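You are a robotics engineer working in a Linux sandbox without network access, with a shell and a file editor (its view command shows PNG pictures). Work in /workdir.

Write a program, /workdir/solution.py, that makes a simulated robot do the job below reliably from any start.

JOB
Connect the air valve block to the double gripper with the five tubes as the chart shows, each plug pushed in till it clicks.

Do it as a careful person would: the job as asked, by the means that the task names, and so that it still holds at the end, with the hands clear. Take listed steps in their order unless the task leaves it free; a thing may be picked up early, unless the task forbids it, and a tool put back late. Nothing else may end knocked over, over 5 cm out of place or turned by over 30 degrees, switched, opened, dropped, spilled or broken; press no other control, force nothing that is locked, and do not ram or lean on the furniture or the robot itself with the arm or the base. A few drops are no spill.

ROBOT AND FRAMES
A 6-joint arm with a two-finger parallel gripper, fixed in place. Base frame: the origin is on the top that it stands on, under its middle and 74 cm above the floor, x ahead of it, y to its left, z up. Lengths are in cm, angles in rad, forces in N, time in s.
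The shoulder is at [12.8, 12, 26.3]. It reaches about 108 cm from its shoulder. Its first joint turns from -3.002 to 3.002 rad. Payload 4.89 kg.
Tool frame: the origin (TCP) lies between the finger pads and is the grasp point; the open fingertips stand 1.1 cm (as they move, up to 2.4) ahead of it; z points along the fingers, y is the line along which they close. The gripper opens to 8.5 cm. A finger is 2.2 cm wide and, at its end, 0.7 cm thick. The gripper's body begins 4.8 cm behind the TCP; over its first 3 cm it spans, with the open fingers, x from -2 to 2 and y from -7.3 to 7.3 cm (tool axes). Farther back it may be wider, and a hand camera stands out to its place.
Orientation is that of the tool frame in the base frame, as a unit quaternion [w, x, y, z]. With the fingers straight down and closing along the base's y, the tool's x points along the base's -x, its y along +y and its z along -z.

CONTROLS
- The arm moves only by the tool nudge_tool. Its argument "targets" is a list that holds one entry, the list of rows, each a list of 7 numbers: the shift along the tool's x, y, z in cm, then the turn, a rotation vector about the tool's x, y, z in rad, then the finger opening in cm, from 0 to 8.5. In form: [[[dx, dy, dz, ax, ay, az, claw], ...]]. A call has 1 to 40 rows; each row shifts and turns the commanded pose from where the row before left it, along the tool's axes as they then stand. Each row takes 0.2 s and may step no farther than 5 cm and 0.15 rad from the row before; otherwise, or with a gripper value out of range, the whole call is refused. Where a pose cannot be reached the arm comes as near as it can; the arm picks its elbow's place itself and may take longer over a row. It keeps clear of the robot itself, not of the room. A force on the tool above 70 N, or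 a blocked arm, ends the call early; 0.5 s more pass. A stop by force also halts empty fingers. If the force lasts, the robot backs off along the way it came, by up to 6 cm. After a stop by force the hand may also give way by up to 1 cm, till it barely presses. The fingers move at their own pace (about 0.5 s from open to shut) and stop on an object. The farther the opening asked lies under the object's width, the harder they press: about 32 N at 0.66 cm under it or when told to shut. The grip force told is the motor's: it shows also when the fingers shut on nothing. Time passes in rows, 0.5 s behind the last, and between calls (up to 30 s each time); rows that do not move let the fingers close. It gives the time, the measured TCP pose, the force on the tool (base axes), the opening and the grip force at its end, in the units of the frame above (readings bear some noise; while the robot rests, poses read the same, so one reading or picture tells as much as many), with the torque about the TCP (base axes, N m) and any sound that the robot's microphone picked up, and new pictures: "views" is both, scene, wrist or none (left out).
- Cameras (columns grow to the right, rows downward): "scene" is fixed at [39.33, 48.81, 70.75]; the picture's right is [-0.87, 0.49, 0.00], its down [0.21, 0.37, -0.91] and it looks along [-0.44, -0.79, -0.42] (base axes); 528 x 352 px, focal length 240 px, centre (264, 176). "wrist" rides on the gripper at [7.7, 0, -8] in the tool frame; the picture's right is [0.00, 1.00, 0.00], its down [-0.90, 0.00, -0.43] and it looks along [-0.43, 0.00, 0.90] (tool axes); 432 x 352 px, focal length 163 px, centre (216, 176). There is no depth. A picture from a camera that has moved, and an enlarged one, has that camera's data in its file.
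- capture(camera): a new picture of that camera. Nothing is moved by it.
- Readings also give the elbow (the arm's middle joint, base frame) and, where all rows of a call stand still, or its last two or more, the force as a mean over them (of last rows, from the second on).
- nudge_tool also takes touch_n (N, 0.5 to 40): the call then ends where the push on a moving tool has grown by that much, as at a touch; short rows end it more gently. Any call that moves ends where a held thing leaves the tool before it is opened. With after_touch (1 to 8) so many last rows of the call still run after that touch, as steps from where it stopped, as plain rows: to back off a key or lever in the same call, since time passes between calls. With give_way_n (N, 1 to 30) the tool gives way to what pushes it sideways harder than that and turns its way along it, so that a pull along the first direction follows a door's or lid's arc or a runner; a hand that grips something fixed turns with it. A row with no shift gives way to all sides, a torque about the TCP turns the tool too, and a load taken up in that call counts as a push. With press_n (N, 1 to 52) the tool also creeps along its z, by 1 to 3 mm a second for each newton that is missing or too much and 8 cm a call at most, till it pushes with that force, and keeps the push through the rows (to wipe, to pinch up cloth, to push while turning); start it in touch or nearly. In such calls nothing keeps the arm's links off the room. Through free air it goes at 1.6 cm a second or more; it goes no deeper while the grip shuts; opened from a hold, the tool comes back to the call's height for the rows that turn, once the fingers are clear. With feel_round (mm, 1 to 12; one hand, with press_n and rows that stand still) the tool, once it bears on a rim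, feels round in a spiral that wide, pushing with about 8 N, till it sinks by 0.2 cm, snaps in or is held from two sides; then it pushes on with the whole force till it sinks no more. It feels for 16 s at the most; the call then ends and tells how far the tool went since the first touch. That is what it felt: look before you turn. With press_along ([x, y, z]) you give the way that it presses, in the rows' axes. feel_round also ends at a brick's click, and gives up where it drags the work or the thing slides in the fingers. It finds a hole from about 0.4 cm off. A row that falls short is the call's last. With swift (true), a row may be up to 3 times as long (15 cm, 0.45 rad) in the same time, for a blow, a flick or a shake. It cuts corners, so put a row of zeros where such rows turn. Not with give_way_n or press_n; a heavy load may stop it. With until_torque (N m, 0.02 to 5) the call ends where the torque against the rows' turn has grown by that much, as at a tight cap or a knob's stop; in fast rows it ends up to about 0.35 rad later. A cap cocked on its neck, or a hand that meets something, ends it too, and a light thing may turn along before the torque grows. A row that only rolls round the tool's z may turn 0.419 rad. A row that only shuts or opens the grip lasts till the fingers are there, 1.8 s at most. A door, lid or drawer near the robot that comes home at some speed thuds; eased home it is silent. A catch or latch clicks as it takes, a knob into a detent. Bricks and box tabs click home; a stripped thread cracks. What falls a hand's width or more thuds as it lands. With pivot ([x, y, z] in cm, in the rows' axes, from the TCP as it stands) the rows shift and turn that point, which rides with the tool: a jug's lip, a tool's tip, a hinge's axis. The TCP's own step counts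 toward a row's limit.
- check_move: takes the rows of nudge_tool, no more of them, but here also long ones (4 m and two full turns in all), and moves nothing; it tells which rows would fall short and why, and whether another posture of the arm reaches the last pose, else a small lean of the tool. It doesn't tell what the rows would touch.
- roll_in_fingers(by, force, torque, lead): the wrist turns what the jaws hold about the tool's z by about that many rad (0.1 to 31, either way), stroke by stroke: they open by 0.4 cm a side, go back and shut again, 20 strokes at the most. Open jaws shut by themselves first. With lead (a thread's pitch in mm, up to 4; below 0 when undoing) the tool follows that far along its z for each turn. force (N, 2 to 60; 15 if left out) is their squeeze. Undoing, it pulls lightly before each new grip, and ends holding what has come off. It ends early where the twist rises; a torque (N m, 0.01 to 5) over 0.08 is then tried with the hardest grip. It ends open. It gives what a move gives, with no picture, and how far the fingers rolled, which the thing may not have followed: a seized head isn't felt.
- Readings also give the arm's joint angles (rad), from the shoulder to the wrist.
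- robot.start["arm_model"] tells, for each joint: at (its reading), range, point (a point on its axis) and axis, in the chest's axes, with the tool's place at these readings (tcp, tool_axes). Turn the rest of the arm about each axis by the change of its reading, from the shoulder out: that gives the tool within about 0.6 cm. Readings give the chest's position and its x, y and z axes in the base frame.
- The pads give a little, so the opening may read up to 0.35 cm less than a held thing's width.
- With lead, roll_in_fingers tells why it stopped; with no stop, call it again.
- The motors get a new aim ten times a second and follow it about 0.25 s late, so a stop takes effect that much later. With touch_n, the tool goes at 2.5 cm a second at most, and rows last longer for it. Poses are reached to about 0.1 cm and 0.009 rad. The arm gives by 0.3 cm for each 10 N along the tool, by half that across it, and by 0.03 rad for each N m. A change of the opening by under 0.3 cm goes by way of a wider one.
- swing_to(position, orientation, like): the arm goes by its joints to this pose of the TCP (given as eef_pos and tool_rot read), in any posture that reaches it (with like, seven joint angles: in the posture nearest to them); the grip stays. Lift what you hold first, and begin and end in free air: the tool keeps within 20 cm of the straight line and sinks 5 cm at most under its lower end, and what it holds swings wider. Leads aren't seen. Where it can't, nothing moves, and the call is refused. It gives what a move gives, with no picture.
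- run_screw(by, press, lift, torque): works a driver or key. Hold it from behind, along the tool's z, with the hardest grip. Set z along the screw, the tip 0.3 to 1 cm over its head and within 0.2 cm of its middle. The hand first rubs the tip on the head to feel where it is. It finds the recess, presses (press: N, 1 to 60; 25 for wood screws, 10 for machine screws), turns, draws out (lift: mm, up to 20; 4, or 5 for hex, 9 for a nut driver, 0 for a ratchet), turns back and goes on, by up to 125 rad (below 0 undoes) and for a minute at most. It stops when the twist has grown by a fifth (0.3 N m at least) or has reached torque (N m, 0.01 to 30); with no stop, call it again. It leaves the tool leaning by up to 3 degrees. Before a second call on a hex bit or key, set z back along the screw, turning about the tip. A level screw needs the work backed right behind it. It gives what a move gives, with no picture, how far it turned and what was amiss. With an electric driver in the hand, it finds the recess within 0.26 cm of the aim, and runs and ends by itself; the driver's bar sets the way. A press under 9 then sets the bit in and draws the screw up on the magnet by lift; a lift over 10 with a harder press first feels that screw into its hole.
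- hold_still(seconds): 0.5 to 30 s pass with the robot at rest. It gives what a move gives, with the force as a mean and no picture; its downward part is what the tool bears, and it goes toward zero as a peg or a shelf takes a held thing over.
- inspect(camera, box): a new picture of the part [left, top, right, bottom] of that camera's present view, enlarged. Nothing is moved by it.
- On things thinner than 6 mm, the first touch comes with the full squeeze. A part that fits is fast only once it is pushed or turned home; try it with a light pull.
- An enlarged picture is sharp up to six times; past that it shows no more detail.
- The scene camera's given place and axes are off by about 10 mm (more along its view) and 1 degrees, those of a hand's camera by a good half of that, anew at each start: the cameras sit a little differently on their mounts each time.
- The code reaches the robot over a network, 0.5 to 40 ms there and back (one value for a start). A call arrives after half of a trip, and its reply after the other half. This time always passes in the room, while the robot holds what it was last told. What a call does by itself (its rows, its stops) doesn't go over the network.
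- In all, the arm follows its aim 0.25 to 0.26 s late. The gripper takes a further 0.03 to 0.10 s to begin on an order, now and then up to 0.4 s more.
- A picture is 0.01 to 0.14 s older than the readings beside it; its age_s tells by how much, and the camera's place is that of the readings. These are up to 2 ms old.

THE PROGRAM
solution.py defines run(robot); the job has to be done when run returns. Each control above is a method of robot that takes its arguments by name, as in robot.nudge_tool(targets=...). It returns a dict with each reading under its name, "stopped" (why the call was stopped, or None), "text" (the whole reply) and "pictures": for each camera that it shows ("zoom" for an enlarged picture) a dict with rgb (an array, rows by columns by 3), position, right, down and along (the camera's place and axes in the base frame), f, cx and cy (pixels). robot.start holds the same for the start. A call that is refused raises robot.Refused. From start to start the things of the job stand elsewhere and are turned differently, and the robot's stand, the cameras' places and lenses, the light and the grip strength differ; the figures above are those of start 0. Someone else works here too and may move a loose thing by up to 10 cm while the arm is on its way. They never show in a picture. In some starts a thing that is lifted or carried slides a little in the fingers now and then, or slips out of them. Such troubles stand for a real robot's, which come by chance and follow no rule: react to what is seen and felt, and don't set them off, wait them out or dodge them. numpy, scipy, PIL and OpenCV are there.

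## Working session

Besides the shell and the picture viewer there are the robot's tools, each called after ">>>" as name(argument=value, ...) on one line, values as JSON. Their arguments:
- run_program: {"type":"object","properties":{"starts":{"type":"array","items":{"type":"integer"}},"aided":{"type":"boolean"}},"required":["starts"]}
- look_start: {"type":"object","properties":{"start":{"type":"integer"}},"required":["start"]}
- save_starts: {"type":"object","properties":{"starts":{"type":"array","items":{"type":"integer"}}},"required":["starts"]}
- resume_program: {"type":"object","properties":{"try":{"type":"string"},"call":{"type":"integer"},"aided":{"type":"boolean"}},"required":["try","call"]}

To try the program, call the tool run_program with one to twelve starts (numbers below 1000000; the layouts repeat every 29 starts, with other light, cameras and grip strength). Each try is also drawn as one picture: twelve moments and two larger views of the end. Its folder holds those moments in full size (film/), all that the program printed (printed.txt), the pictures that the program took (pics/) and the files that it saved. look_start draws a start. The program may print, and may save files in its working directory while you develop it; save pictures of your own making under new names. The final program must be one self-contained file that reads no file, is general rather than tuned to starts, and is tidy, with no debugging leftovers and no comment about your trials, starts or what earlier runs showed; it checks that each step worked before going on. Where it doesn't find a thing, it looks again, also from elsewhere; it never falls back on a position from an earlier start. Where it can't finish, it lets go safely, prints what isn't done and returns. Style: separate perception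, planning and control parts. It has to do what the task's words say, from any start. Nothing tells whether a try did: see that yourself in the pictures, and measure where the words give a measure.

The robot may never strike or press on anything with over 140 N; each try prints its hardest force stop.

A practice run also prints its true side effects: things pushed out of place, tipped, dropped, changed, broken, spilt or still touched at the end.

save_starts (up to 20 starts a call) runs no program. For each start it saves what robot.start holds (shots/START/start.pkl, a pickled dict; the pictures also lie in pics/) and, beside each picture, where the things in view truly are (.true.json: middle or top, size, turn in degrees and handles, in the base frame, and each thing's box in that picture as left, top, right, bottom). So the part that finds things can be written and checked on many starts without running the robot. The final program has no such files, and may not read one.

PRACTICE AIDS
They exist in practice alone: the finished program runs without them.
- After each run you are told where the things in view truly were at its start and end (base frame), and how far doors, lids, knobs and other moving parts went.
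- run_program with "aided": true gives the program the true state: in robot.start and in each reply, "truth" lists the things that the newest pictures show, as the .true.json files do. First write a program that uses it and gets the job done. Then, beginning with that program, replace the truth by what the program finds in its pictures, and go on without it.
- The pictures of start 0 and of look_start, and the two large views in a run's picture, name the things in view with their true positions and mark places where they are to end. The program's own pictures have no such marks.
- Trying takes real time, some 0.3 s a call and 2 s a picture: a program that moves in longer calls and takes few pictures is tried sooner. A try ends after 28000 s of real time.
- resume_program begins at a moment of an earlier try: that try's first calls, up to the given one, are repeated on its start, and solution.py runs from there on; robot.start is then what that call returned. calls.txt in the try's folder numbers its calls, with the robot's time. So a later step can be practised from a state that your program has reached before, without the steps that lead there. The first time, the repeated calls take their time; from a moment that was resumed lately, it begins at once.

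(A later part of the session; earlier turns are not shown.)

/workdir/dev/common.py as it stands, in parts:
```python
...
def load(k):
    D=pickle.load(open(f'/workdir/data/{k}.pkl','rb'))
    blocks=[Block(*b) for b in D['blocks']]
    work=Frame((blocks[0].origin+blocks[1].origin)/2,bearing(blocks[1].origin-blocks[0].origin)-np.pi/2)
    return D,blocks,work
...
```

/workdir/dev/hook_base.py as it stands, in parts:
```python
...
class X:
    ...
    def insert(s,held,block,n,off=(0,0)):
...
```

```bash
cd /workdir && cat src/c_kin.py src/d_cell.py src/e_plan.py
```

```text
# ----------------------------------------------------------------------------- planning

class Kinematics:
    """Closed-form joint angles and link places of the arm, elbow up."""

    def __init__(self, start):
        model = start["arm_model"]
        chest, axes = np.array(start["chest position"]), np.array(start["chest axes"])
        points = chest + np.array(model["point"]) @ axes
        across = np.array(model["axis"][1]) @ axes
        forward = np.cross(across, UP)
        self.base = points[0]
        _, shoulder, _, elbow, knuckle, wrist, _ = (points - self.base) @ np.column_stack([forward, across, UP])
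        self.sides = shoulder[1], elbow[1], wrist[1]
        self.upper = np.linalg.norm(elbow[::2])
        self.fore = np.linalg.norm((knuckle - elbow)[::2])
        bend = np.array(model["axis"][5]) @ axes
        tool_z = np.array(model["tool_axes"][2]) @ axes
        tcp = chest + np.array(model["tcp"]) @ axes
        self.hand = (tcp - points[5]) @ tool_z
        self.wrist = abs((tcp - points[5]) @ bend)
        self.limits = np.array(model["range"])[[0, 1, 3, 4, 5, 6]]

    def solve(self, poses):
        """For an array of poses: joint angles, slack to the nearest limit, and spheres round the links."""
        axes = tool_axes(poses)
        tool_x, tool_z = axes[:, :, 0], axes[:, :, 2]
        centre = poses[:, :3] - self.hand * tool_z - self.base
        radius = np.hypot(centre[:, 0], centre[:, 1])
        swing = np.arctan2(centre[:, 1], centre[:, 0]) - np.arcsin(np.minimum(self.sides[2] / radius, 1))
        forward = np.column_stack([np.cos(swing), np.sin(swing), 0 * swing])
        across = np.cross(UP, forward)
        bend = np.cross(across, tool_z)
        sine = np.linalg.norm(bend, axis=1)
        bend /= sine[:, None]
        knuckle = centre + self.wrist * bend
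        ahead, height = (knuckle * forward).sum(1), knuckle[:, 2]
        span = np.hypot(ahead, height)
        fold = np.arccos(np.clip((span ** 2 - self.upper ** 2 - self.fore ** 2) / (2 * self.upper * self.fore), -1, 1))
        lift = np.arctan2(ahead, height) - np.arctan2(self.fore * np.sin(fold), self.upper + self.fore * np.cos(fold))
        pitch = lift + fold - np.arctan2(-(bend * forward).sum(1), -bend[:, 2]) + np.pi / 2
        joints = np.column_stack([
            swing, lift, fold, wrap(pitch - np.pi / 2) + np.pi / 2, np.arctan2(sine, (across * tool_z).sum(1)),
            np.arctan2((np.cross(bend, tool_x) * tool_z).sum(1), (bend * tool_x).sum(1))])
        slack = np.minimum(joints - self.limits[:, 0], self.limits[:, 1] - joints).min(1)
        slack = np.min([slack, fold - 0.3, sine - 0.3, (radius - self.sides[2] - 3) / 10], axis=0)

        elbow = self.upper * (np.sin(lift)[:, None] * forward + np.cos(lift)[:, None] * UP)
        near = knuckle + (self.sides[1] - self.sides[2]) * across
        links = [(self.sides[0] * across, elbow + self.sides[0] * across, 6.0, 7),
                 (elbow + self.sides[1] * across, near, 4.3, 10),
                 (near - 1.5 * across, knuckle, 4.3, 4),
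                 (knuckle + 1.5 * bend, centre, 4.3, 4),
                 (centre - 1.5 * tool_z, centre + 10 * tool_z, 4.4, 4)]
        centres = [a + share * (b - a) for a, b, _, count in links for share in np.linspace(0, 1, count)]
        radii = [size for _, _, size, count in links for _ in range(count)]
        return joints, slack, np.stack(centres, 1) + self.base, np.array(radii)

    def unwind(self, poses):
        """The same pose or poses, with the yaw on the turn that the last joint can reach."""
        poses = np.array(poses, float)
        rows = poses.reshape(-1, 6)
        joints = self.solve(rows)[0]
        rows[:, 3] += 2 * np.pi * np.round((joints[:, 0] - joints[:, 5] - rows[:, 3]) / (2 * np.pi))
        return poses


def hand_spheres(opening):
    """Rows of (x, y, z, radius) in the tool frame that cover the fingers, the gripper and its camera."""
    tip, inner = tip_reach(opening), opening / 2
    knuckle = np.array([5.7 + 0.075 * opening, -6.4 - 0.25 * opening])
    joint = np.array([inner + 2.5, tip - 5.1])
    finger = [(0.73, inner + 0.37, tip - back, 0.37) for back in (0.37, 1.2, 2.0)]
    finger += [(0.6, inner + 0.9, tip - 2.7, 0.6), (0.65, inner + 1.3, tip - 3.9, 0.7)]
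    finger += [(0.6, *(joint + share * (knuckle - joint)), 0.75) for share in (0, 0.33, 0.67, 1)]
    finger += [(1.0, inner * 0.7 + 0.8, -3.4, 1.0)]
    spheres = [(sx * x, sy * y, z, r) for x, y, z, r in finger for sx in (-1, 1) for sy in (-1, 1)]
    spheres += [(0, y, -6.6, 2.0) for y in (-2.3, 0, 2.3)] + [(0, 0, -10.4, 4.0), (0, 0, -13, 4.3)]
    spheres += [(-3.9, 0, -8.2, 1.8), (-3.9, 0, -10.4, 1.8), (8.3, 0, -9.3, 2.5), (5.4, 0, -10.8, 1.6)]
    return np.array(spheres)


class Workcell:
    """What the arm must keep clear of, and routes that do so."""

    def __init__(self, start):
        self.kinematics = Kinematics(start)
        self.stand = Frame(np.array(start["chest position"]) * [1, 1, 0], bearing(start["chest axes"][0]))
        self.boxes, self.hiding = [], []
        self.outward = np.zeros(3)
        self.load = np.zeros((0, 4))
        self.leash = np.zeros(3), np.inf
        camera = start["pictures"]["wrist"]
        w, x, y, z = start["tool_rot"]
        axes = Rotation.from_quat([x, y, z, w]).as_matrix()
        self.eye_in_tool = (np.array(camera["position"]) - start["eef_pos"]) @ axes
        self.camera_tilt = float(np.arccos(camera["along"] @ axes[:, 2]))

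    def set_unexplored(self):
        """Before anything is found, everything up to the chart's height counts as occupied."""
        self.boxes = [(self.stand, (-200, -200, 0), (200, 200, 27))]

    def set_guess(self, work):
        self.boxes = [(work, (-60, -80, 0), (9, 80, 22)), (work, (-60, -80, 0), (-10, 80, 27))]
        self.outward = work.out

    def set_blocks(self, work, blocks, tops):
        """'tops' gives the half width and the height of what stands on each block."""
        self.boxes = [(self.stand, (-16, -21.5, 0), (16, 12.5, 10.2))]
        for block, (half, height) in zip(blocks, tops):
            self.boxes += [(block, (-BLOCK_DEPTH, -BLOCK_HALF, 0), (0, BLOCK_HALF, BLOCK_HEIGHT)),
                           (block, (-BLOCK_DEPTH, -BLOCK_HALF - 1.9, 0), (0.2, BLOCK_HALF + 1.9, 0.55)),
                           (block, (-BLOCK_DEPTH, -half, 0), (-2.35, half, height))]
        self.hiding = [(frame, np.array(low) - 0.2, np.array(high) + 0.15) for frame, low, high in self.boxes]
        self.boxes += [(work, (-60, -60, 0), (-21, 25, 27)), (work, (-60, -60, 0), (-12, 25, 13))]
        self.outward = work.out

    def set_load(self, held=None, anchor=None, length=np.inf):
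        """Takes account of a plug in the hand, and of a tube that ties the hand to an anchor."""
        self.load = np.array([[*held.tip, STEM_RADIUS]]) if held else np.zeros((0, 4))
        self.leash = (np.zeros(3), np.inf) if anchor is None else (anchor, length)

    def distance(self, points):
        """How far points are from the fixed things on the table."""
        nearest = np.full(points.shape[:-1], np.inf)
        for frame, low, high in self.boxes:
            local = frame.local(points)
            beyond = np.maximum(np.array(low) - local, local - np.array(high))
            nearest = np.minimum(nearest, np.linalg.norm(np.maximum(beyond, 0), axis=-1) + np.minimum(beyond.max(-1), 0))
        return nearest

    def margin(self, poses, opening):
        """For each pose the room (cm) left round the hand and arm; negative where it cannot be taken."""
        poses = np.atleast_2d(poses)
        joints, slack, links, link_radii = self.kinematics.solve(poses)
        spheres = np.concatenate([hand_spheres(opening), self.load])
        hand = poses[:, None, :3] + np.einsum("nij,kj->nki", tool_axes(poses), spheres[:, :3])
        bulky = spheres[:, 3] > 1.2
        body = np.concatenate([hand[:, bulky], links[:, -8:]], 1)
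        body_radii = np.r_[spheres[bulky, 3], link_radii[-8:]]
        column = self.kinematics.base + np.outer([-16, -8, 0], UP)
        trunk = np.concatenate([links[:, :7], np.broadcast_to(column, (len(poses), 3, 3))], 1)
        trunk_radii = np.r_[link_radii[:7], 8.0, 7.0, 7.0]

        def gap(first, first_radii, second, second_radii):
            apart = np.linalg.norm(first[:, :, None] - second[:, None], axis=3)
            return (apart - first_radii[:, None] - second_radii).min((1, 2))

        room = np.min([
            (self.distance(hand) - spheres[:, 3]).min(1),
            (self.distance(links[:, 7:]) - link_radii[7:]).min(1) - 1.0,
            (hand[:, bulky, 2] - spheres[bulky, 3]).min(1),
            (links[..., 2] - link_radii).min(1) - 3.0,
            4 * gap(np.concatenate([body, links[:, 14:21]], 1), np.r_[body_radii, link_radii[14:21]], trunk, trunk_radii) - 3,
            4 * gap(hand[:, bulky], spheres[bulky, 3], links[:, 7:17], link_radii[7:17]) - 1], axis=0)
        wound = np.abs(joints[:, 0] - joints[:, 5] - poses[:, 3]) > np.pi / 2
        taut = np.linalg.norm(poses[:, :3] - self.leash[0], axis=1) > self.leash[1]
        return np.where((slack < 0.04) | wound | taut, -10.0, room)

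    def route(self, start, goal, opening, room=1.0):
        """Via poses from start to goal, the goal included; None if no way is found."""
        ends = self.margin([start, goal], opening)
        if ends[1] < 0:
            return None
        for outward, rise in itertools.product((0, 6, 14), (None, 0, 5, 11, 18, 26)):
            vias = []
            if rise is not None:
                height = max(start[2], goal[2]) + rise
                vias = [shifted(pose, outward * self.outward + (height - pose[2]) * UP) for pose in (start, goal)]
            elif outward:
                continue
            stops = [start, *vias, goal]
            path = np.concatenate([interpolate(a, b, 1.5, 0.08) for a, b in zip(stops, stops[1:])])
            from_ends = np.linalg.norm(path[:, None, :3] - np.array([start[:3], goal[:3]]), axis=2)
            needed = np.minimum(room, (ends - 0.15 + 0.1 * from_ends).min(1))
            if (self.margin(path, opening) >= needed).all():
                return stops[1:]
        return None

    def view_poses(self, eye, target, facing=None, sides=(1, -1)):
        """Poses that put the camera at 'eye' with the target in the part of its picture above the fingers."""
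        toward = target - eye
        facing = bearing(toward) if facing is None else facing
        slant = np.arctan2(toward @ heading(facing), -toward[2])
        for side, above in itertools.product(sides, (0.35, 0.2, 0.5)):
            yaw = facing + (np.pi if side > 0 else 0.0)
            yield self.kinematics.unwind(pose_placing(self.eye_in_tool, eye, yaw, self.camera_tilt + side * slant - above))


@dataclass(eq=False)
class End:
    """One end of a tube, and the port that it belongs in."""
    colour: str
    block: Block
    port: np.ndarray
    name: str
    other: "End" = field(default=None, repr=False)
    plug: Plug = None
    seated: bool = False
    misses: int = 0     # failed tries since the plug was last moved
    turns: int = 0      # all tries

    @property
    def anchor(self):
        return self.other.port if self.other.seated else None


@dataclass(frozen=True)
class Grip:
    """A way to take a lying plug by its body."""
    side: int       # 1: the camera is over the stem, -1: over the tube
    rake: float     # how far the fingers point forward
    roll: float     # how far the hand is tilted about the plug's axis
    depth: float    # how far the fingertips reach past the plug's axis
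    opening: float

    FRONT = BODY_HALF - 0.3     # the fingers stay behind the front of the body

    def held(self, colour):
        """The plug in the tool frame."""
        sine, cosine = np.sin(self.rake), np.cos(self.rake)
        forward, down = np.array([self.side * cosine, 0, sine]), np.array([-self.side * sine, 0, cosine])
        ahead = FINGER_HALF * cosine + tip_reach(0) * sine - self.FRONT
        below = FINGER_HALF * sine + tip_reach(0) * cosine - self.depth
        return Plug(colour, ahead * forward + below * down, forward)

    def pose(self, plug):
        yaw = bearing(plug.axis) + (np.pi if self.side > 0 else 0.0)
        return pose_placing(self.held(plug.colour).centre, plug.centre, yaw, self.side * self.rake, self.roll)

    def hindrance(self, ahead, aside, tall):
        """How many of these points round the plug, of these heights, the fingers would meet."""
        corner = self.FRONT - 2 * FINGER_HALF * np.cos(self.rake)
        rise = np.maximum((ahead - corner) * np.tan(self.rake), (corner - ahead) / np.tan(self.rake + 0.1))
        underside = BODY_RADIUS - self.depth + np.maximum(rise - 0.05, 0) - self.side * aside * np.sin(self.roll)
        swept = (ahead < self.FRONT + 0.1) & (np.abs(aside) < self.opening / 2 + FINGER_THICK + 0.1)
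        return np.sum(swept & (underside < tall))


def make_grips(styles, tilts):
    return [Grip(side, rake, roll, depth, opening) for roll, depth in tilts for opening in (2.6, 2.0) for side, rake in styles]


DOCKING_STYLES = (-1, 0.25), (1, 0.62), (1, 0.72), (-1, 0.45)
DOCKING_GRIPS = make_grips(DOCKING_STYLES, [(0, 0.55), (0.1, 0.38), (-0.1, 0.38)])
MOVING_GRIPS = make_grips([(-1, 0.0), (1, 0.0), (-1, 0.25), (1, 0.25)],
                          [(0, 0.55), (0.1, 0.38), (-0.1, 0.38), (0, 0.24), (0.2, 0.22), (-0.2, 0.22)])


def drawn_back(pose, distance):
    """A grasping pose drawn back from the table, the way that its fingers are tilted."""
    return shifted(pose, distance * (np.cos(pose[5]) * UP - np.sin(pose[5]) * heading(pose[3] + np.pi / 2)))


def level_pose(held, place, direction, like):
    """The pose, with a yaw near that of 'like', that holds a plug level with its middle at a place."""
    side = np.sign(held.axis[0])
    yaw = like[3] + wrap(bearing(direction) + (np.pi if side > 0 else 0.0) - like[3])
    return pose_placing(held.centre, place, yaw, side * np.arctan2(held.axis[2], abs(held.axis[0])))


def docking_pose(held, end, gap, like):
    """The pose that holds a plug square to its port, with its tip a gap in front of it."""
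    return level_pose(held, end.port + (gap + STEM_TIP) * end.block.out, -end.block.out, like)


class Planner:
    """Chooses what to do next, where to take hold, and where to lay things down."""

    def __init__(self, cell, work, ends):
        self.cell, self.work, self.ends = cell, work, ends

    def along(self, point):
        return self.work.local(point)[..., 1]

    def assign(self, survey):
        """Gives each unseated end its plug: the left plug of a tube goes to the left port."""
        for end in self.ends:
            end.plug = None
        for colour in COLOURS:
            ends = sorted((end for end in self.ends if end.colour == colour and not end.seated), key=lambda end: self.along(end.port))
            plugs = [plug for plug in survey.plugs(colour) if not self.is_seated(plug, survey)][:len(ends)]
            if len(plugs) == 1:
                ends = [min(ends, key=lambda end: np.linalg.norm(end.port - plugs[0].centre))]
            for end, plug in zip(ends, sorted(plugs, key=lambda plug: self.along(plug.centre))):
                end.plug = plug

    def is_seated(self, plug, survey):
        """Whether what looks like a lying plug is one that sits in its port."""
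        sight = unit(survey.eyes[survey.cells(plug.centre)] - plug.centre)
        return any(np.linalg.norm(np.cross(end.port + 1.5 * end.block.out - plug.centre, sight)) < 1.8
                   for end in self.ends if end.seated and (end.colour == plug.colour or plug.colour == "black"))

    def overhang(self, end, points):
        """How likely it is that this end's tube, once plugged in, arches over each of the points."""
        out = self.work.local(points)[..., 0]
        inward = (self.along(points) - self.along(end.port)) * np.sign(self.along(end.other.port) - self.along(end.port))
        arch = (inward > -3.5) & (inward < 3.5 + 0.25 * out)
        bow = (inward > 0) & (np.abs(self.along(points)) < 22) & (out > 14)
        return np.maximum(arch, 0.4 * bow)

    def choose(self, survey):
        """The next end to work on, and whether to 'connect' it, 'move' its plug or 'drag' its tube clear."""
        loose, options = [end for end in self.ends if not end.seated], []
        for end in loose:
            cost = 3.0 * end.misses + 0.5 * end.turns
            if end.plug is None:
                options.append((cost + 30, end, "drag"))
                continue
            offside = abs(self.along(end.plug.centre))
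            cost += 0.02 * offside + 10 * (offside > 28)
            covers = sum(self.overhang(end, other.plug.centre) for other in loose if other is not end and other.plug)
            if end.misses < 2 and self.grasp(survey, end, DOCKING_GRIPS):
                options.append((cost + 6 * covers + 1, end, "connect"))
                if offside < 28 and end.turns == 0 and not any(other.seated for other in self.ends):
                    options.append((cost + 6, end, "move"))
            elif end.misses % 4 < 3 and self.grasp(survey, end, MOVING_GRIPS):
                options.append((cost + 2 * (offside > 28), end, "move"))
            else:
                options.append((cost + 4 * (offside > 28) - 1, end, "drag"))
        return min(options, key=lambda option: option[0])[1:]

    def obstacles(self, survey, end):
        """What lies round an end's plug: how far ahead and aside, and how tall.  None if it is covered."""
        plug, parts = end.plug, []
        for colour in COLOURS:
            if colour != end.colour:
                ahead, aside = ((survey.places([colour]) - plug.centre) @ np.array([plug.axis, plug.across]).T).T
                if np.sum((np.abs(ahead) < 1.0) & (np.abs(aside) < 0.4)) > 0.12 * survey.scale ** 2:
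                    return None
                beside = np.abs(aside) > (0.95 if colour == "black" else 0.75)
                parts.append((ahead[beside], aside[beside], np.full(beside.sum(), 2 * TUBE_RADIUS)))
        for other in self.ends:
            if other.plug and other is not end:
                ahead, aside = ((other.plug.footprint() - plug.centre) @ np.array([plug.axis, plug.across]).T).T
                parts.append((ahead, aside, np.full(len(ahead), 2 * BODY_RADIUS)))
        return np.concatenate(parts, axis=1)

    def grasp(self, survey, end, grips):
        """The first of these grips that is free for an end's plug, with its pose; None if there is none."""
        obstacles = self.obstacles(survey, end)
        if obstacles is None:
            return None
        for grip in grips:
            if grip.hindrance(*obstacles) <= 0.06 * survey.scale ** 2:
                pose = self.cell.kinematics.unwind(grip.pose(end.plug))
                poses = [pose, drawn_back(pose, 2), drawn_back(pose, 5)]
                if grips is DOCKING_GRIPS:
                    poses += [docking_pose(grip.held(end.colour), end, gap, pose) for gap in (-1.4, 4)]
                if self.cell.margin(poses, grip.opening).min() > 0.15:
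                    return grip, pose
        return None

    def resting_places(self, survey, end, origin):
        """Clear places from which an end's plug can be taken to its port, the best first."""
        outward = np.sign(self.along(end.port) - self.along(end.other.port))
        out, along, turn = (v.ravel() for v in np.meshgrid(np.arange(4, 20, 0.75), np.arange(-12, 44, 1.5), (0, 0.45, 0.9)))
        centres = self.work.point(out, outward * along, BODY_RADIUS)
        axes = outward * np.outer(np.cos(turn), self.work.along) - np.outer(np.sin(turn), self.work.out)
        clearance = survey.clearance([colour for colour in COLOURS if colour != end.colour])
        room = np.min([clearance[survey.cells(centres + ahead * axes)] + spare for ahead, spare in ((-1.3, 0), (0, 0), (1, 0), (2.6, 1))], axis=0)
        cost = 0.08 * np.linalg.norm(centres - origin, axis=1) + 2 * np.maximum(3.0 - room, 0) ** 2 + 0.5 * turn
        cost += 2 * np.max([self.overhang(other, centres) for other in self.ends if other is not end], axis=0)
        if end.other.seated:
            room[np.linalg.norm(centres - end.anchor - 6 * self.work.out, axis=1) > TUBE_LENGTH - 7] = 0
        elif end.other.plug:
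            cost += 0.3 * np.maximum(np.linalg.norm(centres - end.other.plug.centre, axis=1) - TUBE_LENGTH - 9, 0)
        for n in np.argsort(cost + 100 * (room < 1.2))[:250]:
            plug = Plug(end.colour, centres[n], axes[n])
            for grip in DOCKING_GRIPS[:2]:
                pose = self.cell.kinematics.unwind(grip.pose(plug))
                margins = self.cell.margin([pose, docking_pose(grip.held(end.colour), end, 4, pose)], grip.opening)
                if room[n] >= 1.2 and np.linalg.norm(plug.centre - origin) > 2 and margins.min() > 1.0:
                    yield plug
                    break

    def laying_pose(self, survey, end, held, pose):
        """Where to lay down the plug that the hand holds at this pose."""
        for place in self.resting_places(survey, end, held.in_base(pose).centre * [1, 1, 0]):
            goal = level_pose(held, place.centre, place.axis, pose)
            if self.cell.margin([goal, drawn_back(goal, 4)], 2.6).min() > 0.5:
                return goal
        raise Failure(f"there is no place to lay the plug for {end.name}")

    def tube_from(self, survey, end):
        """Points on the tube, from this end on."""
        if end.plug:
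            return survey.trace(end.colour, end.plug.centre + COLLAR_END * end.plug.axis, -end.plug.axis)
        places = survey.places([end.colour], 0.6)
        far_end = end.other.plug.centre if end.other.plug else end.other.port
        for _ in range(8):
            if len(places):
                start = places[np.linalg.norm(places - far_end, axis=1).argmax()]
                points = survey.trace(end.colour, start)
                if len(points) > 10:
                    return points
                places = places[np.linalg.norm(places - start, axis=1) > 3]
        return np.zeros((0, 3))

    def pinches(self, survey, end, points):
        """Poses that pinch a tube, each with the length of tube up to the plug; the best comes first."""
        others = np.concatenate([survey.places([colour for colour in COLOURS if colour != end.colour])]
                                + [other.plug.footprint() for other in self.ends if other.plug])
        options = []
        for n in range(2, min(len(points) - 1, 40)):
            if end.other.seated and np.linalg.norm(points[n] - end.anchor) < 12:
                break
            for skew, flip in itertools.product((0, 0.5, -0.5), (0, np.pi)):
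                yaw = bearing(points[n + 1] - points[n - 1]) + skew + flip
                ahead, aside = np.abs((others - points[n]) @ np.array([heading(yaw), heading(yaw + np.pi / 2)]).T).T
                met = np.sum((ahead < FINGER_HALF + 0.2) & (aside < PINCH_OPENING / 2 + FINGER_THICK + 0.2)) / survey.scale ** 2
                cost = 0.1 * n + 2 * abs(skew) + 5 * (met > 0.03) + 2 * met + 0.5 * np.sin(n * (end.turns + 1))
                options.append((cost, n + 3, [*points[n, :2], tip_reach(0) + 0.07, yaw, 0, 0]))
        options.sort(key=lambda option: option[0])
        for _, length, pose in options:
            pose = self.cell.kinematics.unwind(pose)
            if self.cell.margin([pose, drawn_back(pose, 3), drawn_back(pose, 8)], PINCH_OPENING).min() > 0.25:
                yield pose, length

    def drag(self, survey, end):
        """Where to pinch a tube, how high to lift it and where to lay it, so that its plug comes to lie clear."""
        points = self.tube_from(survey, end)
        if len(points) < 4:
            raise Failure(f"the {end.colour} tube is not seen")
        plug = end.plug or Plug(end.colour, points[0] + 4 * unit(points[0] - points[3]), unit(points[0] - points[3]))
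        places = list(itertools.islice(self.resting_places(survey, end, plug.centre), 80))
        table = ndimage.binary_erosion(survey.table, iterations=2 * survey.scale)
        for pose, length in itertools.islice(self.pinches(survey, end, points), 12):
            for place in places:
                turn = wrap(bearing(place.axis) - bearing(plug.axis))
                lever = Rotation.from_rotvec(turn * UP).apply(pose[:3] - plug.centre)
                goal = np.r_[(place.centre + lever)[:2], pose[2] + 0.5, pose[3] + turn, 0, 0]
                slack = not end.other.seated or np.linalg.norm(goal[:3] - end.anchor) < TUBE_LENGTH - length - 1
                if slack and table[survey.cells(goal[:3])] and self.cell.margin([goal, drawn_back(goal, 6)], PINCH_OPENING).min() > 0.5:
                    return pose, min(3 + 0.4 * length, 11), goal
        raise Failure(f"there is no way to draw the {end.colour} tube clear")
```

```bash
cd /workdir && cat src/f_arm.py dev/common.py dev/t17.py dev/hook_base.py dev/h1.py
```

```text
# ----------------------------------------------------------------------------- control

class Arm:
    """Moves the hand through poses and keeps track of the commanded and the measured one."""

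    def __init__(self, robot, cell):
        self.robot, self.cell = robot, cell
        self.opening = WIDE_OPEN
        self.mount = np.zeros(6)
        self.read(robot.start)
        self.commanded = self.pose.copy()

    def read(self, reply):
        self.reply = reply
        w, x, y, z = reply["tool_rot"]
        self.axes = Rotation.from_quat([x, y, z, w]).as_matrix()
        self.pose = self.cell.kinematics.unwind(pose_of(reply["eef_pos"], self.axes))
        self.position = self.pose[:3]
        self.force = np.array(reply.get("mean force", reply["force"]), float)
        self.width = reply["grip_width"]

    def heard(self, *sounds):
        return any(line.startswith("heard") and sound in line for line in self.reply["text"].splitlines() for sound in sounds)

    def move(self, *stops, opening=None, step=3.0, turn=0.13, rest=0, **options):
        """Goes through the poses on straight lines.  True if the move was made in full."""
        self.opening = self.opening if opening is None else float(opening)
        stops = [self.commanded, *stops]
        path = np.concatenate([[stops[0]]] + [interpolate(a, b, step, turn) for a, b in zip(stops, stops[1:])])
        path = np.concatenate([path] + [path[-1:]] * rest)
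        for first in range(0, len(path) - 1, 40):
            part = path[first:first + 41]
            axes = tool_axes(part)
            shifts = np.einsum("nji,nj->ni", axes[:-1], np.diff(part[:, :3], axis=0))
            turns = Rotation.from_matrix(axes[:-1].transpose(0, 2, 1) @ axes[1:]).as_rotvec()
            rows = np.column_stack([shifts, turns, np.full(len(shifts), self.opening)])
            self.read(self.robot.nudge_tool(targets=[rows.tolist()], **options))
            if self.reply["stopped"] or "out of reach" in self.reply["text"]:
                self.commanded = self.pose.copy()
                return False
            self.commanded = part[-1].copy()
        if np.linalg.norm(self.position - self.commanded[:3]) > 0.7 + 0.03 * np.linalg.norm(self.force):
            self.commanded = self.pose.copy()
            return False
        return True

    def shift(self, offset, **options):
        return self.move(shifted(self.commanded, offset), **options)

    def settle(self, goal, tolerance=0.06):
        """Corrects the commanded pose till the fingertips are where this pose has them."""
        tips = np.array([0, 0, tip_reach(0)])
        for _ in range(3):
            error = goal[:3] + tool_axes(goal) @ tips - self.position - self.axes @ tips
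            if np.linalg.norm(error) < tolerance:
                break
            self.move(shifted(self.commanded, error), rest=1)

    def grip(self, opening):
        self.move(self.commanded, opening=opening)

    def travel(self, goal, opening=None, **options):
        """Goes to a pose by a free route.  False, with no move, if there is none."""
        route = self.cell.route(self.commanded, goal, max(self.width, opening or 0), **options)
        if route is None:
            return False
        if not self.move(*route, opening=opening, rest=1):
            raise Failure("a move was cut short: " + str(self.reply["stopped"] or "out of reach"))
        return True

    def camera(self):
        """The wrist camera as it stands now, without a picture."""
        first = self.robot.start["pictures"]["wrist"]
        w, x, y, z = self.robot.start["tool_rot"]
        turn = self.axes @ Rotation.from_quat([x, y, z, w]).as_matrix().T
        now = {name: turn @ first[name] for name in ("right", "down", "along")}
        return View({**first, **now, "position": self.position + self.axes @ self.cell.eye_in_tool}, self.mount)

    def look(self, points, most=6.0):
        """A picture of the wrist camera, enlarged as far as these points allow."""
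        camera = self.camera()
        pixels = np.clip(camera.pixel(np.reshape(points, (-1, 3))), 0, camera.size)
        low, high = pixels.min(0), pixels.max(0)
        size = camera.size * min(1.0, max(((high - low) / camera.size).max(), 1 / most))
        corner = np.clip((low + high - size) / 2, 0, camera.size - size)
        box = [int(v) for v in (*corner, *np.minimum(np.ceil(corner + size), camera.size))]
        return View(self.robot.inspect(camera="wrist", box=box)["pictures"]["zoom"], self.mount)
import sys,pickle,time,glob;sys.path.insert(0,'/workdir/dev')
from lib import *
from PIL import Image
np.set_printoptions(precision=2,suppress=True,linewidth=200)
def load(k):
    D=pickle.load(open(f'/workdir/data/{k}.pkl','rb'))
    blocks=[Block(*b) for b in D['blocks']]
    work=Frame((blocks[0].origin+blocks[1].origin)/2,bearing(blocks[1].origin-blocks[0].origin)-np.pi/2)
    return D,blocks,work
def tile(ims,cols,out='/workdir/dev/o.png'):
    ims=[np.clip(i,0,255).astype(np.uint8) for i in ims]
    ims=[np.stack([i]*3,-1) if i.ndim==2 else i for i in ims]
    h=max(i.shape[0] for i in ims);w=max(i.shape[1] for i in ims)
    S=np.zeros((h*((len(ims)+cols-1)//cols),w*cols,3),np.uint8)
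    for k,i in enumerate(ims): S[k//cols*h:k//cols*h+i.shape[0],k%cols*w:k%cols*w+i.shape[1]]=i
    Image.fromarray(S).save(out)
def draw(view,plug,im=None,col=(0,255,255)):
    im=view.rgb.copy() if im is None else im
    F=plug_axes(plug.centre,plug.axis,view.eye);P,_=plug_outline(F@(view.eye-plug.centre))
    for u in view.pixel(plug.centre+P@F): cv2.circle(im,tuple(int(q) for q in np.round((u-.5)*4)),4,col,-1,shift=2)
    return im
def loadpic(f):
    import json
    j=json.load(open(f.replace('.png','.json')));j['rgb']=np.array(Image.open(f).convert('RGB'));return j
def drawbox(v,im,frame,low,high,col=(255,0,255)):
    C=np.array(list(itertools.product(*zip(low,high))),float)
    for a,b in itertools.combinations(C,2):
        if (a!=b).sum()==1:
            P=frame.point(*(a+np.linspace(0,1,20)[:,None]*(b-a)).T);P=P[(P-v.eye)@v.axes[:,2]>1]
            if len(P)>1: cv2.polylines(im,[np.clip(v.pixel(P),-3000,3000).astype(np.int32)],False,col,1)
def why(cell,pose,opening):
    poses=np.atleast_2d(pose);j,slack,links,lr=cell.kinematics.solve(poses);sp=hand_spheres(opening)
    hand=poses[:,None,:3]+np.einsum("nij,kj->nki",tool_axes(poses),sp[:,:3])
    h=(cell.distance(hand)-sp[:,3])[0];l=(cell.distance(links[:,7:])-lr[7:])[0]-1
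    return 'margin %.2f hand %.2f@%s link %.2f@%d slack %.2f q %s'%(cell.margin(pose,opening)[0],h.min(),sp[h.argmin()],l.min(),l.argmin()+7,slack[0],j[0])
def setup(k):
    D,blocks,work=load(k);cell=Workcell(D['start']);cell.set_blocks(work,blocks,[(10,14.5),(8,22)]);return D,blocks,work,cell
CHART={'blue':(0,1),'red':(1,0),'green':(2,4),'yellow':(3,2),'black':(4,3)}
def mkends(blocks):
    ends=[]
    for c,ns in CHART.items():
        pair=[End(c,b,b.ports()[n],f'{c}{k}') for k,(b,n) in enumerate(zip(blocks,ns))];pair[0].other,pair[1].other=pair[1],pair[0];ends+=pair
    return ends
PAL=dict(red=(255,0,0),green=(0,200,0),blue=(0,80,255),yellow=(255,255,0),black=(0,0,0))
def paint(S):
    M=np.where(S.seen[...,None],np.where(S.table[...,None],200,140),100)*np.ones(3)
    for c in COLOURS: M=M+(np.array(PAL[c])-M)*S.shares[c][...,None]
    return M.astype(np.uint8).copy()
def arrow(M,S,a,b,col=(255,0,255),w=2):
    r,q=S.cells(np.array([a,b]));cv2.arrowedLine(M,(q[0],r[0]),(q[1],r[1]),col,w)
from common import *
ims=[]
for k in range(20):
    D,blocks,work,cell=setup(k);t=time.time()
    S=Survey([View(p,D['mount']) for p in D['top']],work,(-6,27),(-52,52),cell.hiding);M=paint(S)
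    ends=mkends(blocks);P=Planner(cell,work,ends);P.assign(S);out=[]
    for e in ends:
        if e.plug is None: out.append(e.name+':none');continue
        if P.grasp(S,e,DOCKING_GRIPS): continue
        g=P.grasp(S,e,MOVING_GRIPS)
        try:
            if g:
                goal=P.laying_pose(S,e,g[0].held(e.colour),g[1]);q=g[0].held(e.colour).in_base(goal);arrow(M,S,e.plug.centre,q.centre,(0,255,255),1);arrow(M,S,q.centre,q.tip+q.axis);out.append(e.name+':m(%.1f,%.2f)'%(g[0].roll,g[0].depth))
            else:
                a,h,b=P.drag(S,e);arrow(M,S,a[:3],b[:3],(255,255,255));arrow(M,S,e.plug.centre,e.plug.tip,(255,128,0));out.append(e.name+':DRAG%.0f'%h)
        except Failure as f: out.append(e.name+':'+str(f))
    e,m=P.choose(S)
    print(k,'%.1f'%(time.time()-t),' '.join(out),'->',e.name,m);ims.append(cv2.resize(M,None,fx=.7,fy=.7,interpolation=cv2.INTER_AREA))
tile([ims[i] for i in (0,1,5,6,7,9,13,16,17,18)],2)

import pickle,time
CHART={'blue':(0,1),'red':(1,0),'green':(2,4),'yellow':(3,2),'black':(4,3)}
def hiding(blocks):
    return [b for k in blocks for b in ((k,(-6.5,-10.9,0),(.2,10.9,8.4)),(k,(-6.5,-12.7,0),(.45,12.7,.6)),(k,(-6.2,-10,0),(-2.4,10,21)))]
class X:
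    def __init__(s,robot):
        np.set_printoptions(precision=2,suppress=True,linewidth=200)
        s.robot=robot;s.cell=cell=Workcell(robot.start);s.arm=arm=Arm(robot,cell)
        T=[t for t in robot.start['truth'] if 'air tube' in t['name']]
        c=np.mean([t['centre'] for t in T],0)*[1,1,0]
        E=np.array([p for t in T for p in np.array(t['corners'])-t['centre']])[:,:2];d=np.linalg.svd(E)[2][0]
        ang=bearing(d)+np.pi/2
        if heading(ang)@(c-cell.kinematics.base)<0: ang-=np.pi
        work=Frame(c-11*heading(ang),wrap(ang));cell.set_guess(work)
        blocks=[]
        for k in (-15,15):
            s.goview(work.point(27,k*.7,25),work.point(0,k,4.75),sides=(-1,1))
            v=arm.look(work.point(0,[k-19,k+19],4.75))
            for b in map(block_at,rows_of_ports(v,work)):
                if all(np.linalg.norm(b.origin-o.origin)>10 for o in blocks): blocks.append(b)
        blocks.sort(key=lambda b:b.origin@work.along)
        work=Frame((blocks[0].origin+blocks[1].origin)/2,bearing(blocks[1].origin-blocks[0].origin)-np.pi/2)
        cell.set_blocks(work,blocks,[(10,22),(10,22)]);cal=[]
        for k,side,o,a,z in ((0,1,14,7,19),(1,1,13,-8,17),(1,-1,17,4,19),(0,-1,12,-3,15)):
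            b=blocks[k]
            if s.goview(b.point(o,a,z),b.point(0,0,4.75),sides=(side,)): cal.append(arm.look(b.point([0,0,0,0],[-11.5,11.5,-11.5,11.5],[2,2,9,9])).picture)
        blocks,arm.mount,e=adjust(cal,blocks);s.blocks=blocks
        s.work=work=Frame((blocks[0].origin+blocks[1].origin)/2,bearing(blocks[1].origin-blocks[0].origin)-np.pi/2)
        cell.set_blocks(work,blocks,[(10,14.5),(8,22)]);print(blocks)
    def goview(s,eye,target,opening=None,**k):
        for pose in s.cell.view_poses(eye,target,**k):
            if s.arm.travel(pose,opening): return True
        print('no view',eye,target);return False
    def survey(s,stations=(-32,0,32)):
        work=s.work;views=[]
        for a in stations:
            if s.goview(work.point(12,a,32),work.point(12,a,0),facing=work.angle+np.pi):
                views.append(s.arm.look(work.point([-4,26,-4,26],[a-19,a-19,a+19,a+19],0)))
        return Survey(views,work,(-6,27),(-52,52),hiding(s.blocks))
    def pick(s,plug,grip):
        arm=s.arm;pose=s.cell.kinematics.unwind(grip.pose(plug))
        print('pick',plug.colour,s.work.local(plug.centre),'margin',s.cell.margin(pose,grip.opening))
        assert arm.travel(grip.lift(pose,4),grip.opening)
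        v=arm.look(plug.centre+3.5*np.array([[1,1,0],[-1,-1,0],[1,-1,0],[-1,1,0]]));side=np.cross(UP,plug.axis)
        fit,sc=fit_plug(v,plug,[.5*plug.axis,.5*side],[.2*side]);print(' fit',fit.centre-plug.centre,round(bearing(fit.axis)-bearing(plug.axis),2),round(sc,2))
        pose=s.cell.kinematics.unwind(grip.pose(fit))
        arm.move(grip.lift(pose,.6),rest=1);arm.settle(grip.lift(pose,.6));arm.shift(pose[:3]-grip.lift(pose,.6)[:3],rest=1);arm.settle(pose)
        print(' at',arm.pose-pose,arm.force)
        arm.grip(0);print(' width',arm.width,arm.force)
        held=grip.held(plug.colour);arm.move(grip.lift(arm.commanded,9))
        return held
    def inhand(s,held):
        arm=s.arm;p=held.in_base(arm.pose);v=arm.look([p.tip+.9*p.axis,p.centre-2.6*p.axis],5)
        side=np.cross(UP,p.axis);f,sc=fit_plug(v,p,[.8*p.axis,.6*UP,.05*side],[.35*UP,.02*side])
        print(' inhand d axial %.2f up %.2f pitch %.3f side %.2f score %.2f'%((f.centre-p.centre)@p.axis,f.centre[2]-p.centre[2],f.axis[2]-p.axis[2],(f.centre-p.centre)@side,sc))
    def insert(s,held,block,n,off=(0,0)):
        arm=s.arm;port=block.ports()[n]+off[0]*block.along+off[1]*UP
        s.cell.set_load(held)
        assert arm.travel(shifted(docking_pose(held,port,block,3,arm.commanded),3*UP))
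        s.cell.set_load()
        g=docking_pose(held,port,block,.8,arm.commanded)
        arm.move(docking_pose(held,port,block,2,arm.commanded),g,rest=1);s.inhand(held);arm.settle(g)
        tip=lambda:block.local(held.in_base(arm.pose).tip)-block.local(block.ports()[n])
        print(' before',tip(),arm.force)
        t=arm.reply['clock']
        arm.read(s.robot.nudge_tool(targets=[[[0,0,0,0,0,0,0]]*3],press_n=22,feel_round=5,press_along=held.axis.tolist()))
        print(arm.reply['text'].split('clock')[0],[l for l in arm.reply['text'].splitlines() if 'heard' in l],'tip',tip(),arm.force,arm.reply['clock']-t)
        arm.commanded=arm.pose.copy()
        arm.move(arm.commanded,rest=2);print(' still',tip(),arm.force)
        for k in range(3):
            arm.shift(.2*block.out,rest=2);print(' pull',tip(),arm.force@block.axes)
        arm.grip(2.5);print(' open',tip(),arm.force@block.axes)
        arm.move(shifted(arm.commanded,-3*arm.axes[:,2]),shifted(arm.commanded,-3*arm.axes[:,2]+5*UP+2*block.out))

def run(robot):
    x=X(robot);arm=x.arm;S=x.survey((32,0,-32))
    for c,k,n,grip in (('green',0,2,Grip(-1,.25,0,.55,2.6)),('red',1,0,Grip(1,.65,0,.55,2.6))):
        P=sorted([p for sc,p in S.plugs(c)[:2]],key=lambda p:x.work.local(p.centre)[1])
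        held=x.pick(P[k],grip);block=x.blocks[k];port=block.ports()[n]
        tip=lambda:block.local(held.in_base(arm.pose).tip)-block.local(port)
        assert arm.travel(shifted(docking_pose(held,port,block,3,arm.commanded),3*UP))
        arm.move(docking_pose(held,port,block,2,arm.commanded),rest=1);x.inhand(held)
        for off in ((0,0),(.12,0),(.2,0),(-.12,0),(-.2,0),(0,.12),(0,.2),(0,-.12),(0,-.2),(0,-.3)):
            g=docking_pose(held,port+off[0]*block.along+off[1]*UP,block,.5,arm.commanded)
            arm.move(g,rest=1);arm.settle(g,.04);t0=tip();back=arm.commanded.copy()
            ok=arm.shift(-1.05*block.out,step=.1,touch_n=9,rest=2)
            print(off,'from',t0,'to',tip(),arm.force@block.axes,ok)
            arm.move(back,step=.4)
        x.inhand(held)
        for off in ((.35,0),(0,.35),(-.2,-.3)):
            g=docking_pose(held,port+off[0]*block.along+off[1]*UP,block,.3,arm.commanded)
            arm.move(g,rest=1);arm.settle(g,.04);t0=tip();t=arm.reply['clock']
            arm.read(robot.nudge_tool(targets=[[[0,0,0,0,0,0,0]]*3],press_n=9,feel_round=5,press_along=held.axis.tolist()))
            print(off,'from',t0,'to',tip(),arm.force@block.axes,round(arm.reply['clock']-t),arm.reply['stopped'],[l for l in arm.reply['text'].splitlines() if not l.split(':')[0] in ('clock','eef_pos','tool_rot','force','torque','grip_width','grasp_force','joint angles','elbow','chest position','chest axes','mean force')])
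            arm.commanded=arm.pose.copy();arm.shift(2*block.out,step=.3,rest=2);arm.commanded=arm.pose.copy();print('   out',tip())
        x.inhand(held)
        g=docking_pose(held,port,block,.5,arm.commanded);arm.move(g,rest=1);arm.settle(g,.04)
        for i in range(14):
            arm.shift(-.2*block.out,rest=2);print('   push',tip(),arm.force@block.axes,arm.heard('snap'))
            if arm.force@block.out>24: break
        for i in range(6):
            arm.shift(.2*block.out,rest=2);print('   pull',tip(),arm.force@block.axes)
        arm.shift(-.5*block.out);arm.grip(2.5)
        arm.move(shifted(arm.commanded,-3*arm.axes[:,2]),shifted(arm.commanded,-3*arm.axes[:,2]+5*UP+2*block.out))
    x.survey()
```

View /workdir/start0/pics/000_scene.png

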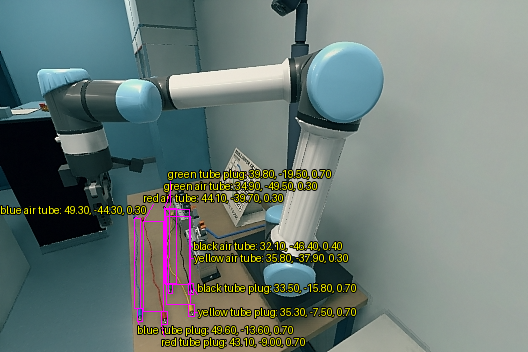

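View /workdir/dev/o.png

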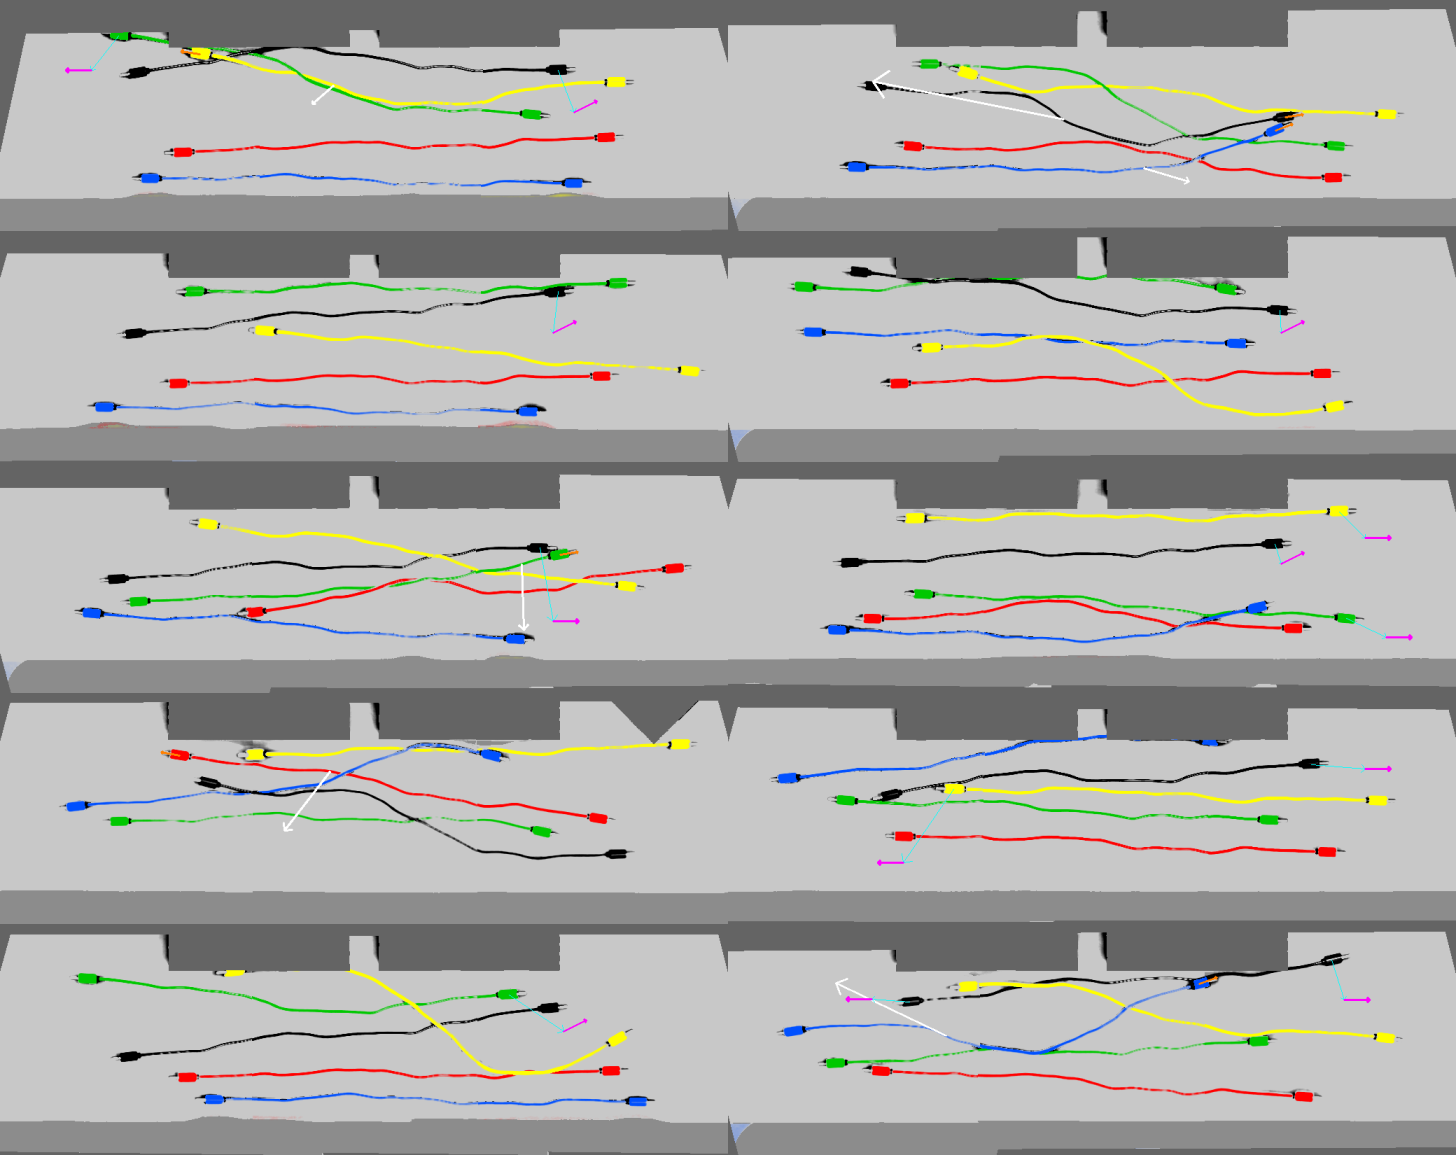

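```bash
cd /workdir && cat dev/hook_collect.py && python3 -c "
import sys;sys.path.insert(0,'dev')
from common import *
D,b,w=load(0)
print(D.keys())
for t in D['truth']: print({k:v for k,v in t.items()})
print(D['start'].keys())
print(D['start']['text'])
"; ls runs
```

```text
import pickle,time
def run(robot):
    np.set_printoptions(precision=2,suppress=True,linewidth=200)
    D={'start':robot.start,'scene':[],'search':[],'cal':[],'chart':[],'top':[]}
    try: collect(robot,D)
    finally: pickle.dump(D,open('data.pkl','wb'))
def collect(robot,D):
    cell=Workcell(robot.start);arm=Arm(robot,cell)
    v=View(robot.start['pictures']['scene'])
    for i in range(3):
        for j in range(3):
            box=[176*i,117*j,176*i+176,117*j+118]
            px=np.stack(np.meshgrid(np.linspace(box[0],box[2],12),np.linspace(box[1],box[3],12)),-1)
            X=v.on_level(px,0);r=np.linalg.norm(X[...,:2]-cell.kinematics.base[:2],axis=-1)
            if ((r<90)&(r>20)&(X[...,0]>10)).mean()>.1: D['scene'].append(robot.inspect(camera='scene',box=box)['pictures']['zoom'])
    T=[t for t in robot.start['truth'] if 'air tube' in t['name']]
    c=np.mean([t['centre'] for t in T],0)*[1,1,0]
    E=np.array([p for t in T for p in np.array(t['corners'])-t['centre']])[:,:2];d=np.linalg.svd(E)[2][0]
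    ang=bearing(d)+np.pi/2
    if heading(ang)@(c-cell.kinematics.base)<0: ang-=np.pi
    work=Frame(c-11*heading(ang),wrap(ang));cell.set_guess(work);D['guess']=(work.origin,work.angle)
    def goview(eye,target,opening=None,**k):
        for pose in cell.view_poses(eye,target,**k):
            if arm.travel(pose,opening): return True
        print('no view',eye,target);return False
    blocks=[]
    for s in (-15,15):
        goview(work.point(27,s*.7,25),work.point(0,s,4.75),sides=(-1,1))
        v=arm.look(work.point(0,[s-19,s+19],4.75));D['search'].append(v.picture)
        for b in map(block_at,rows_of_ports(v,work)):
            if all(np.linalg.norm(b.origin-o.origin)>10 for o in blocks): blocks.append(b)
    print(len(blocks),'blocks')
    blocks.sort(key=lambda b:b.origin@work.along)
    work=Frame((blocks[0].origin+blocks[1].origin)/2,bearing(blocks[1].origin-blocks[0].origin)-np.pi/2)
    cell.set_blocks(work,blocks,[(10,22),(10,22)])
    def front(b): return b.point([0,0,0,0],[-11.5,11.5,-11.5,11.5],[2,2,9,9])
    for k,side,o,a,z in ((0,1,14,7,19),(1,1,13,-8,17),(1,-1,17,4,19),(0,-1,12,-3,15)):
        b=blocks[k]
        if goview(b.point(o,a,z),b.point(0,0,4.75),sides=(side,)): D['cal'].append(arm.look(front(b)).picture)
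    blocks,arm.mount,e=adjust(D['cal'],blocks)
    work=Frame((blocks[0].origin+blocks[1].origin)/2,bearing(blocks[1].origin-blocks[0].origin)-np.pi/2)
    cell.set_blocks(work,blocks,[(10,14.5),(8,22)])
    D['blocks']=[(b.origin,b.angle,b.port_height) for b in blocks];D['mount']=arm.mount
    print('blocks',D['blocks'],'mount',arm.mount*[1,1,1,100,100,100],[(len(q),round(q.max(),3) if len(q) else 0) for q in e])
    if goview(work.point(14,-15,34),work.point(-29,-18,13)):
        v=arm.look(work.point(-29,[-48,12,-48,12],[0,0,27,27]));D['chart'].append(v.picture)
    D['truth']=[]
    for a in (-32,0,32):
        if goview(work.point(12,a,32),work.point(12,a,0),facing=work.angle+np.pi):
            v=arm.look(work.point([-4,26,-4,26],[a-19,a-19,a+19,a+19],0));D['top'].append(v.picture)
    D['truth']=robot.capture(camera='scene')['truth']
dict_keys(['start', 'scene', 'search', 'cal', 'chart', 'top', 'guess', 'blocks', 'mount', 'truth'])
{'name': 'blue air tube', 'centre': [49.3, -44.3, 0.3], 'corners': [[49.6, -15.5, 0.7], [48.9, -73.1, 0.7], [48.9, -73.1, 0.7], [49.6, -15.5, 0.7]], 'top_z': 0.7}
{'name': 'blue tube plug', 'centre': [49.6, -13.6, 0.7], 'size': [1.4, 1.4, 4.3], 'yaw': 179.0, 'tilt': 90, 'foot_top_z': [0.0, 1.4]}
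{'name': 'red air tube', 'centre': [44.1, -39.7, 0.3], 'corners': [[43.1, -10.9, 0.7], [45.2, -68.5, 0.7], [45.2, -68.5, 0.7], [43.1, -10.9, 0.7]], 'top_z': 0.7}
{'name': 'red tube plug', 'centre': [43.1, -9.0, 0.7], 'size': [1.4, 1.4, 4.3], 'yaw': -178.0, 'tilt': 90, 'foot_top_z': [0.0, 1.4]}
{'name': 'green air tube', 'centre': [34.9, -49.5, 0.3], 'corners': [[28.6, -77.4, 0.7], [28.6, -77.4, 0.7], [39.7, -21.4, 0.7], [39.7, -21.4, 0.7]], 'top_z': 0.7}
{'name': 'green tube plug', 'centre': [39.8, -19.5, 0.7], 'size': [1.4, 1.4, 4.3], 'yaw': 174.0, 'tilt': 90, 'foot_top_z': [-0.1, 1.5]}
{'name': 'yellow air tube', 'centre': [35.8, -37.9, 0.3], 'corners': [[31.5, -66.0, 0.8], [31.5, -66.0, 0.8], [35.3, -9.5, 0.7], [35.3, -9.5, 0.7]], 'top_z': 0.8}
{'name': 'yellow tube plug', 'centre': [35.3, -7.5, 0.7], 'size': [1.4, 1.4, 4.3], 'yaw': 0.0, 'tilt': 90, 'foot_top_z': [0.0, 1.4]}
{'name': 'black air tube', 'centre': [32.1, -46.4, 0.4], 'corners': [[33.5, -17.7, 0.7], [33.6, -74.8, 0.7], [33.6, -74.8, 0.7], [33.5, -17.7, 0.7]], 'top_z': 0.7}
{'name': 'black tube plug', 'centre': [33.5, -15.8, 0.7], 'size': [1.4, 1.4, 4.3], 'yaw': 1.0, 'tilt': 90, 'foot_top_z': [-0.1, 1.5]}
dict_keys(['stopped', 'text', 'clock', 'eef_pos', 'tool_rot', 'force', 'torque', 'grip_width', 'grasp_force', 'joint angles', 'elbow', 'chest position', 'chest axes', 'truth', 'pictures', 'arm_model'])
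clock: 0.0
eef_pos: [48.9, -9.05, 40.5]
tool_rot: [0.0, 0.0, 1.0, 0.0]
force: [0.8, -1.0, 0.1]
torque: [0.02, 0.0, -0.01]
grip_width: 8.52
grasp_force: 0.0
joint angles: [-0.518, -0.171, 0.0, 1.831, 1.66, 1.571, -0.518]
elbow: [-0.0, 4.2, 68.28]
chest position: [-0.12, -0.0, 26.31]
chest axes: [[1.0, 0.001, 0.0], [-0.001, 1.0, 0.0], [0.0, 0.0, 1.0]]
002_start1
003_start0
004_start0
005_start0
006_start17
007_start13
007_start5
008_start13
008_start5
009_start0
009_start1
009_start2
009_start3
009_start4
009_start5
009_start6
009_start7
009_start8
009_start9
010_start10
010_start11
010_start12
010_start13
010_start14
010_start15
010_start16
010_start17
010_start18
010_start19
011_start4
012_start3
```

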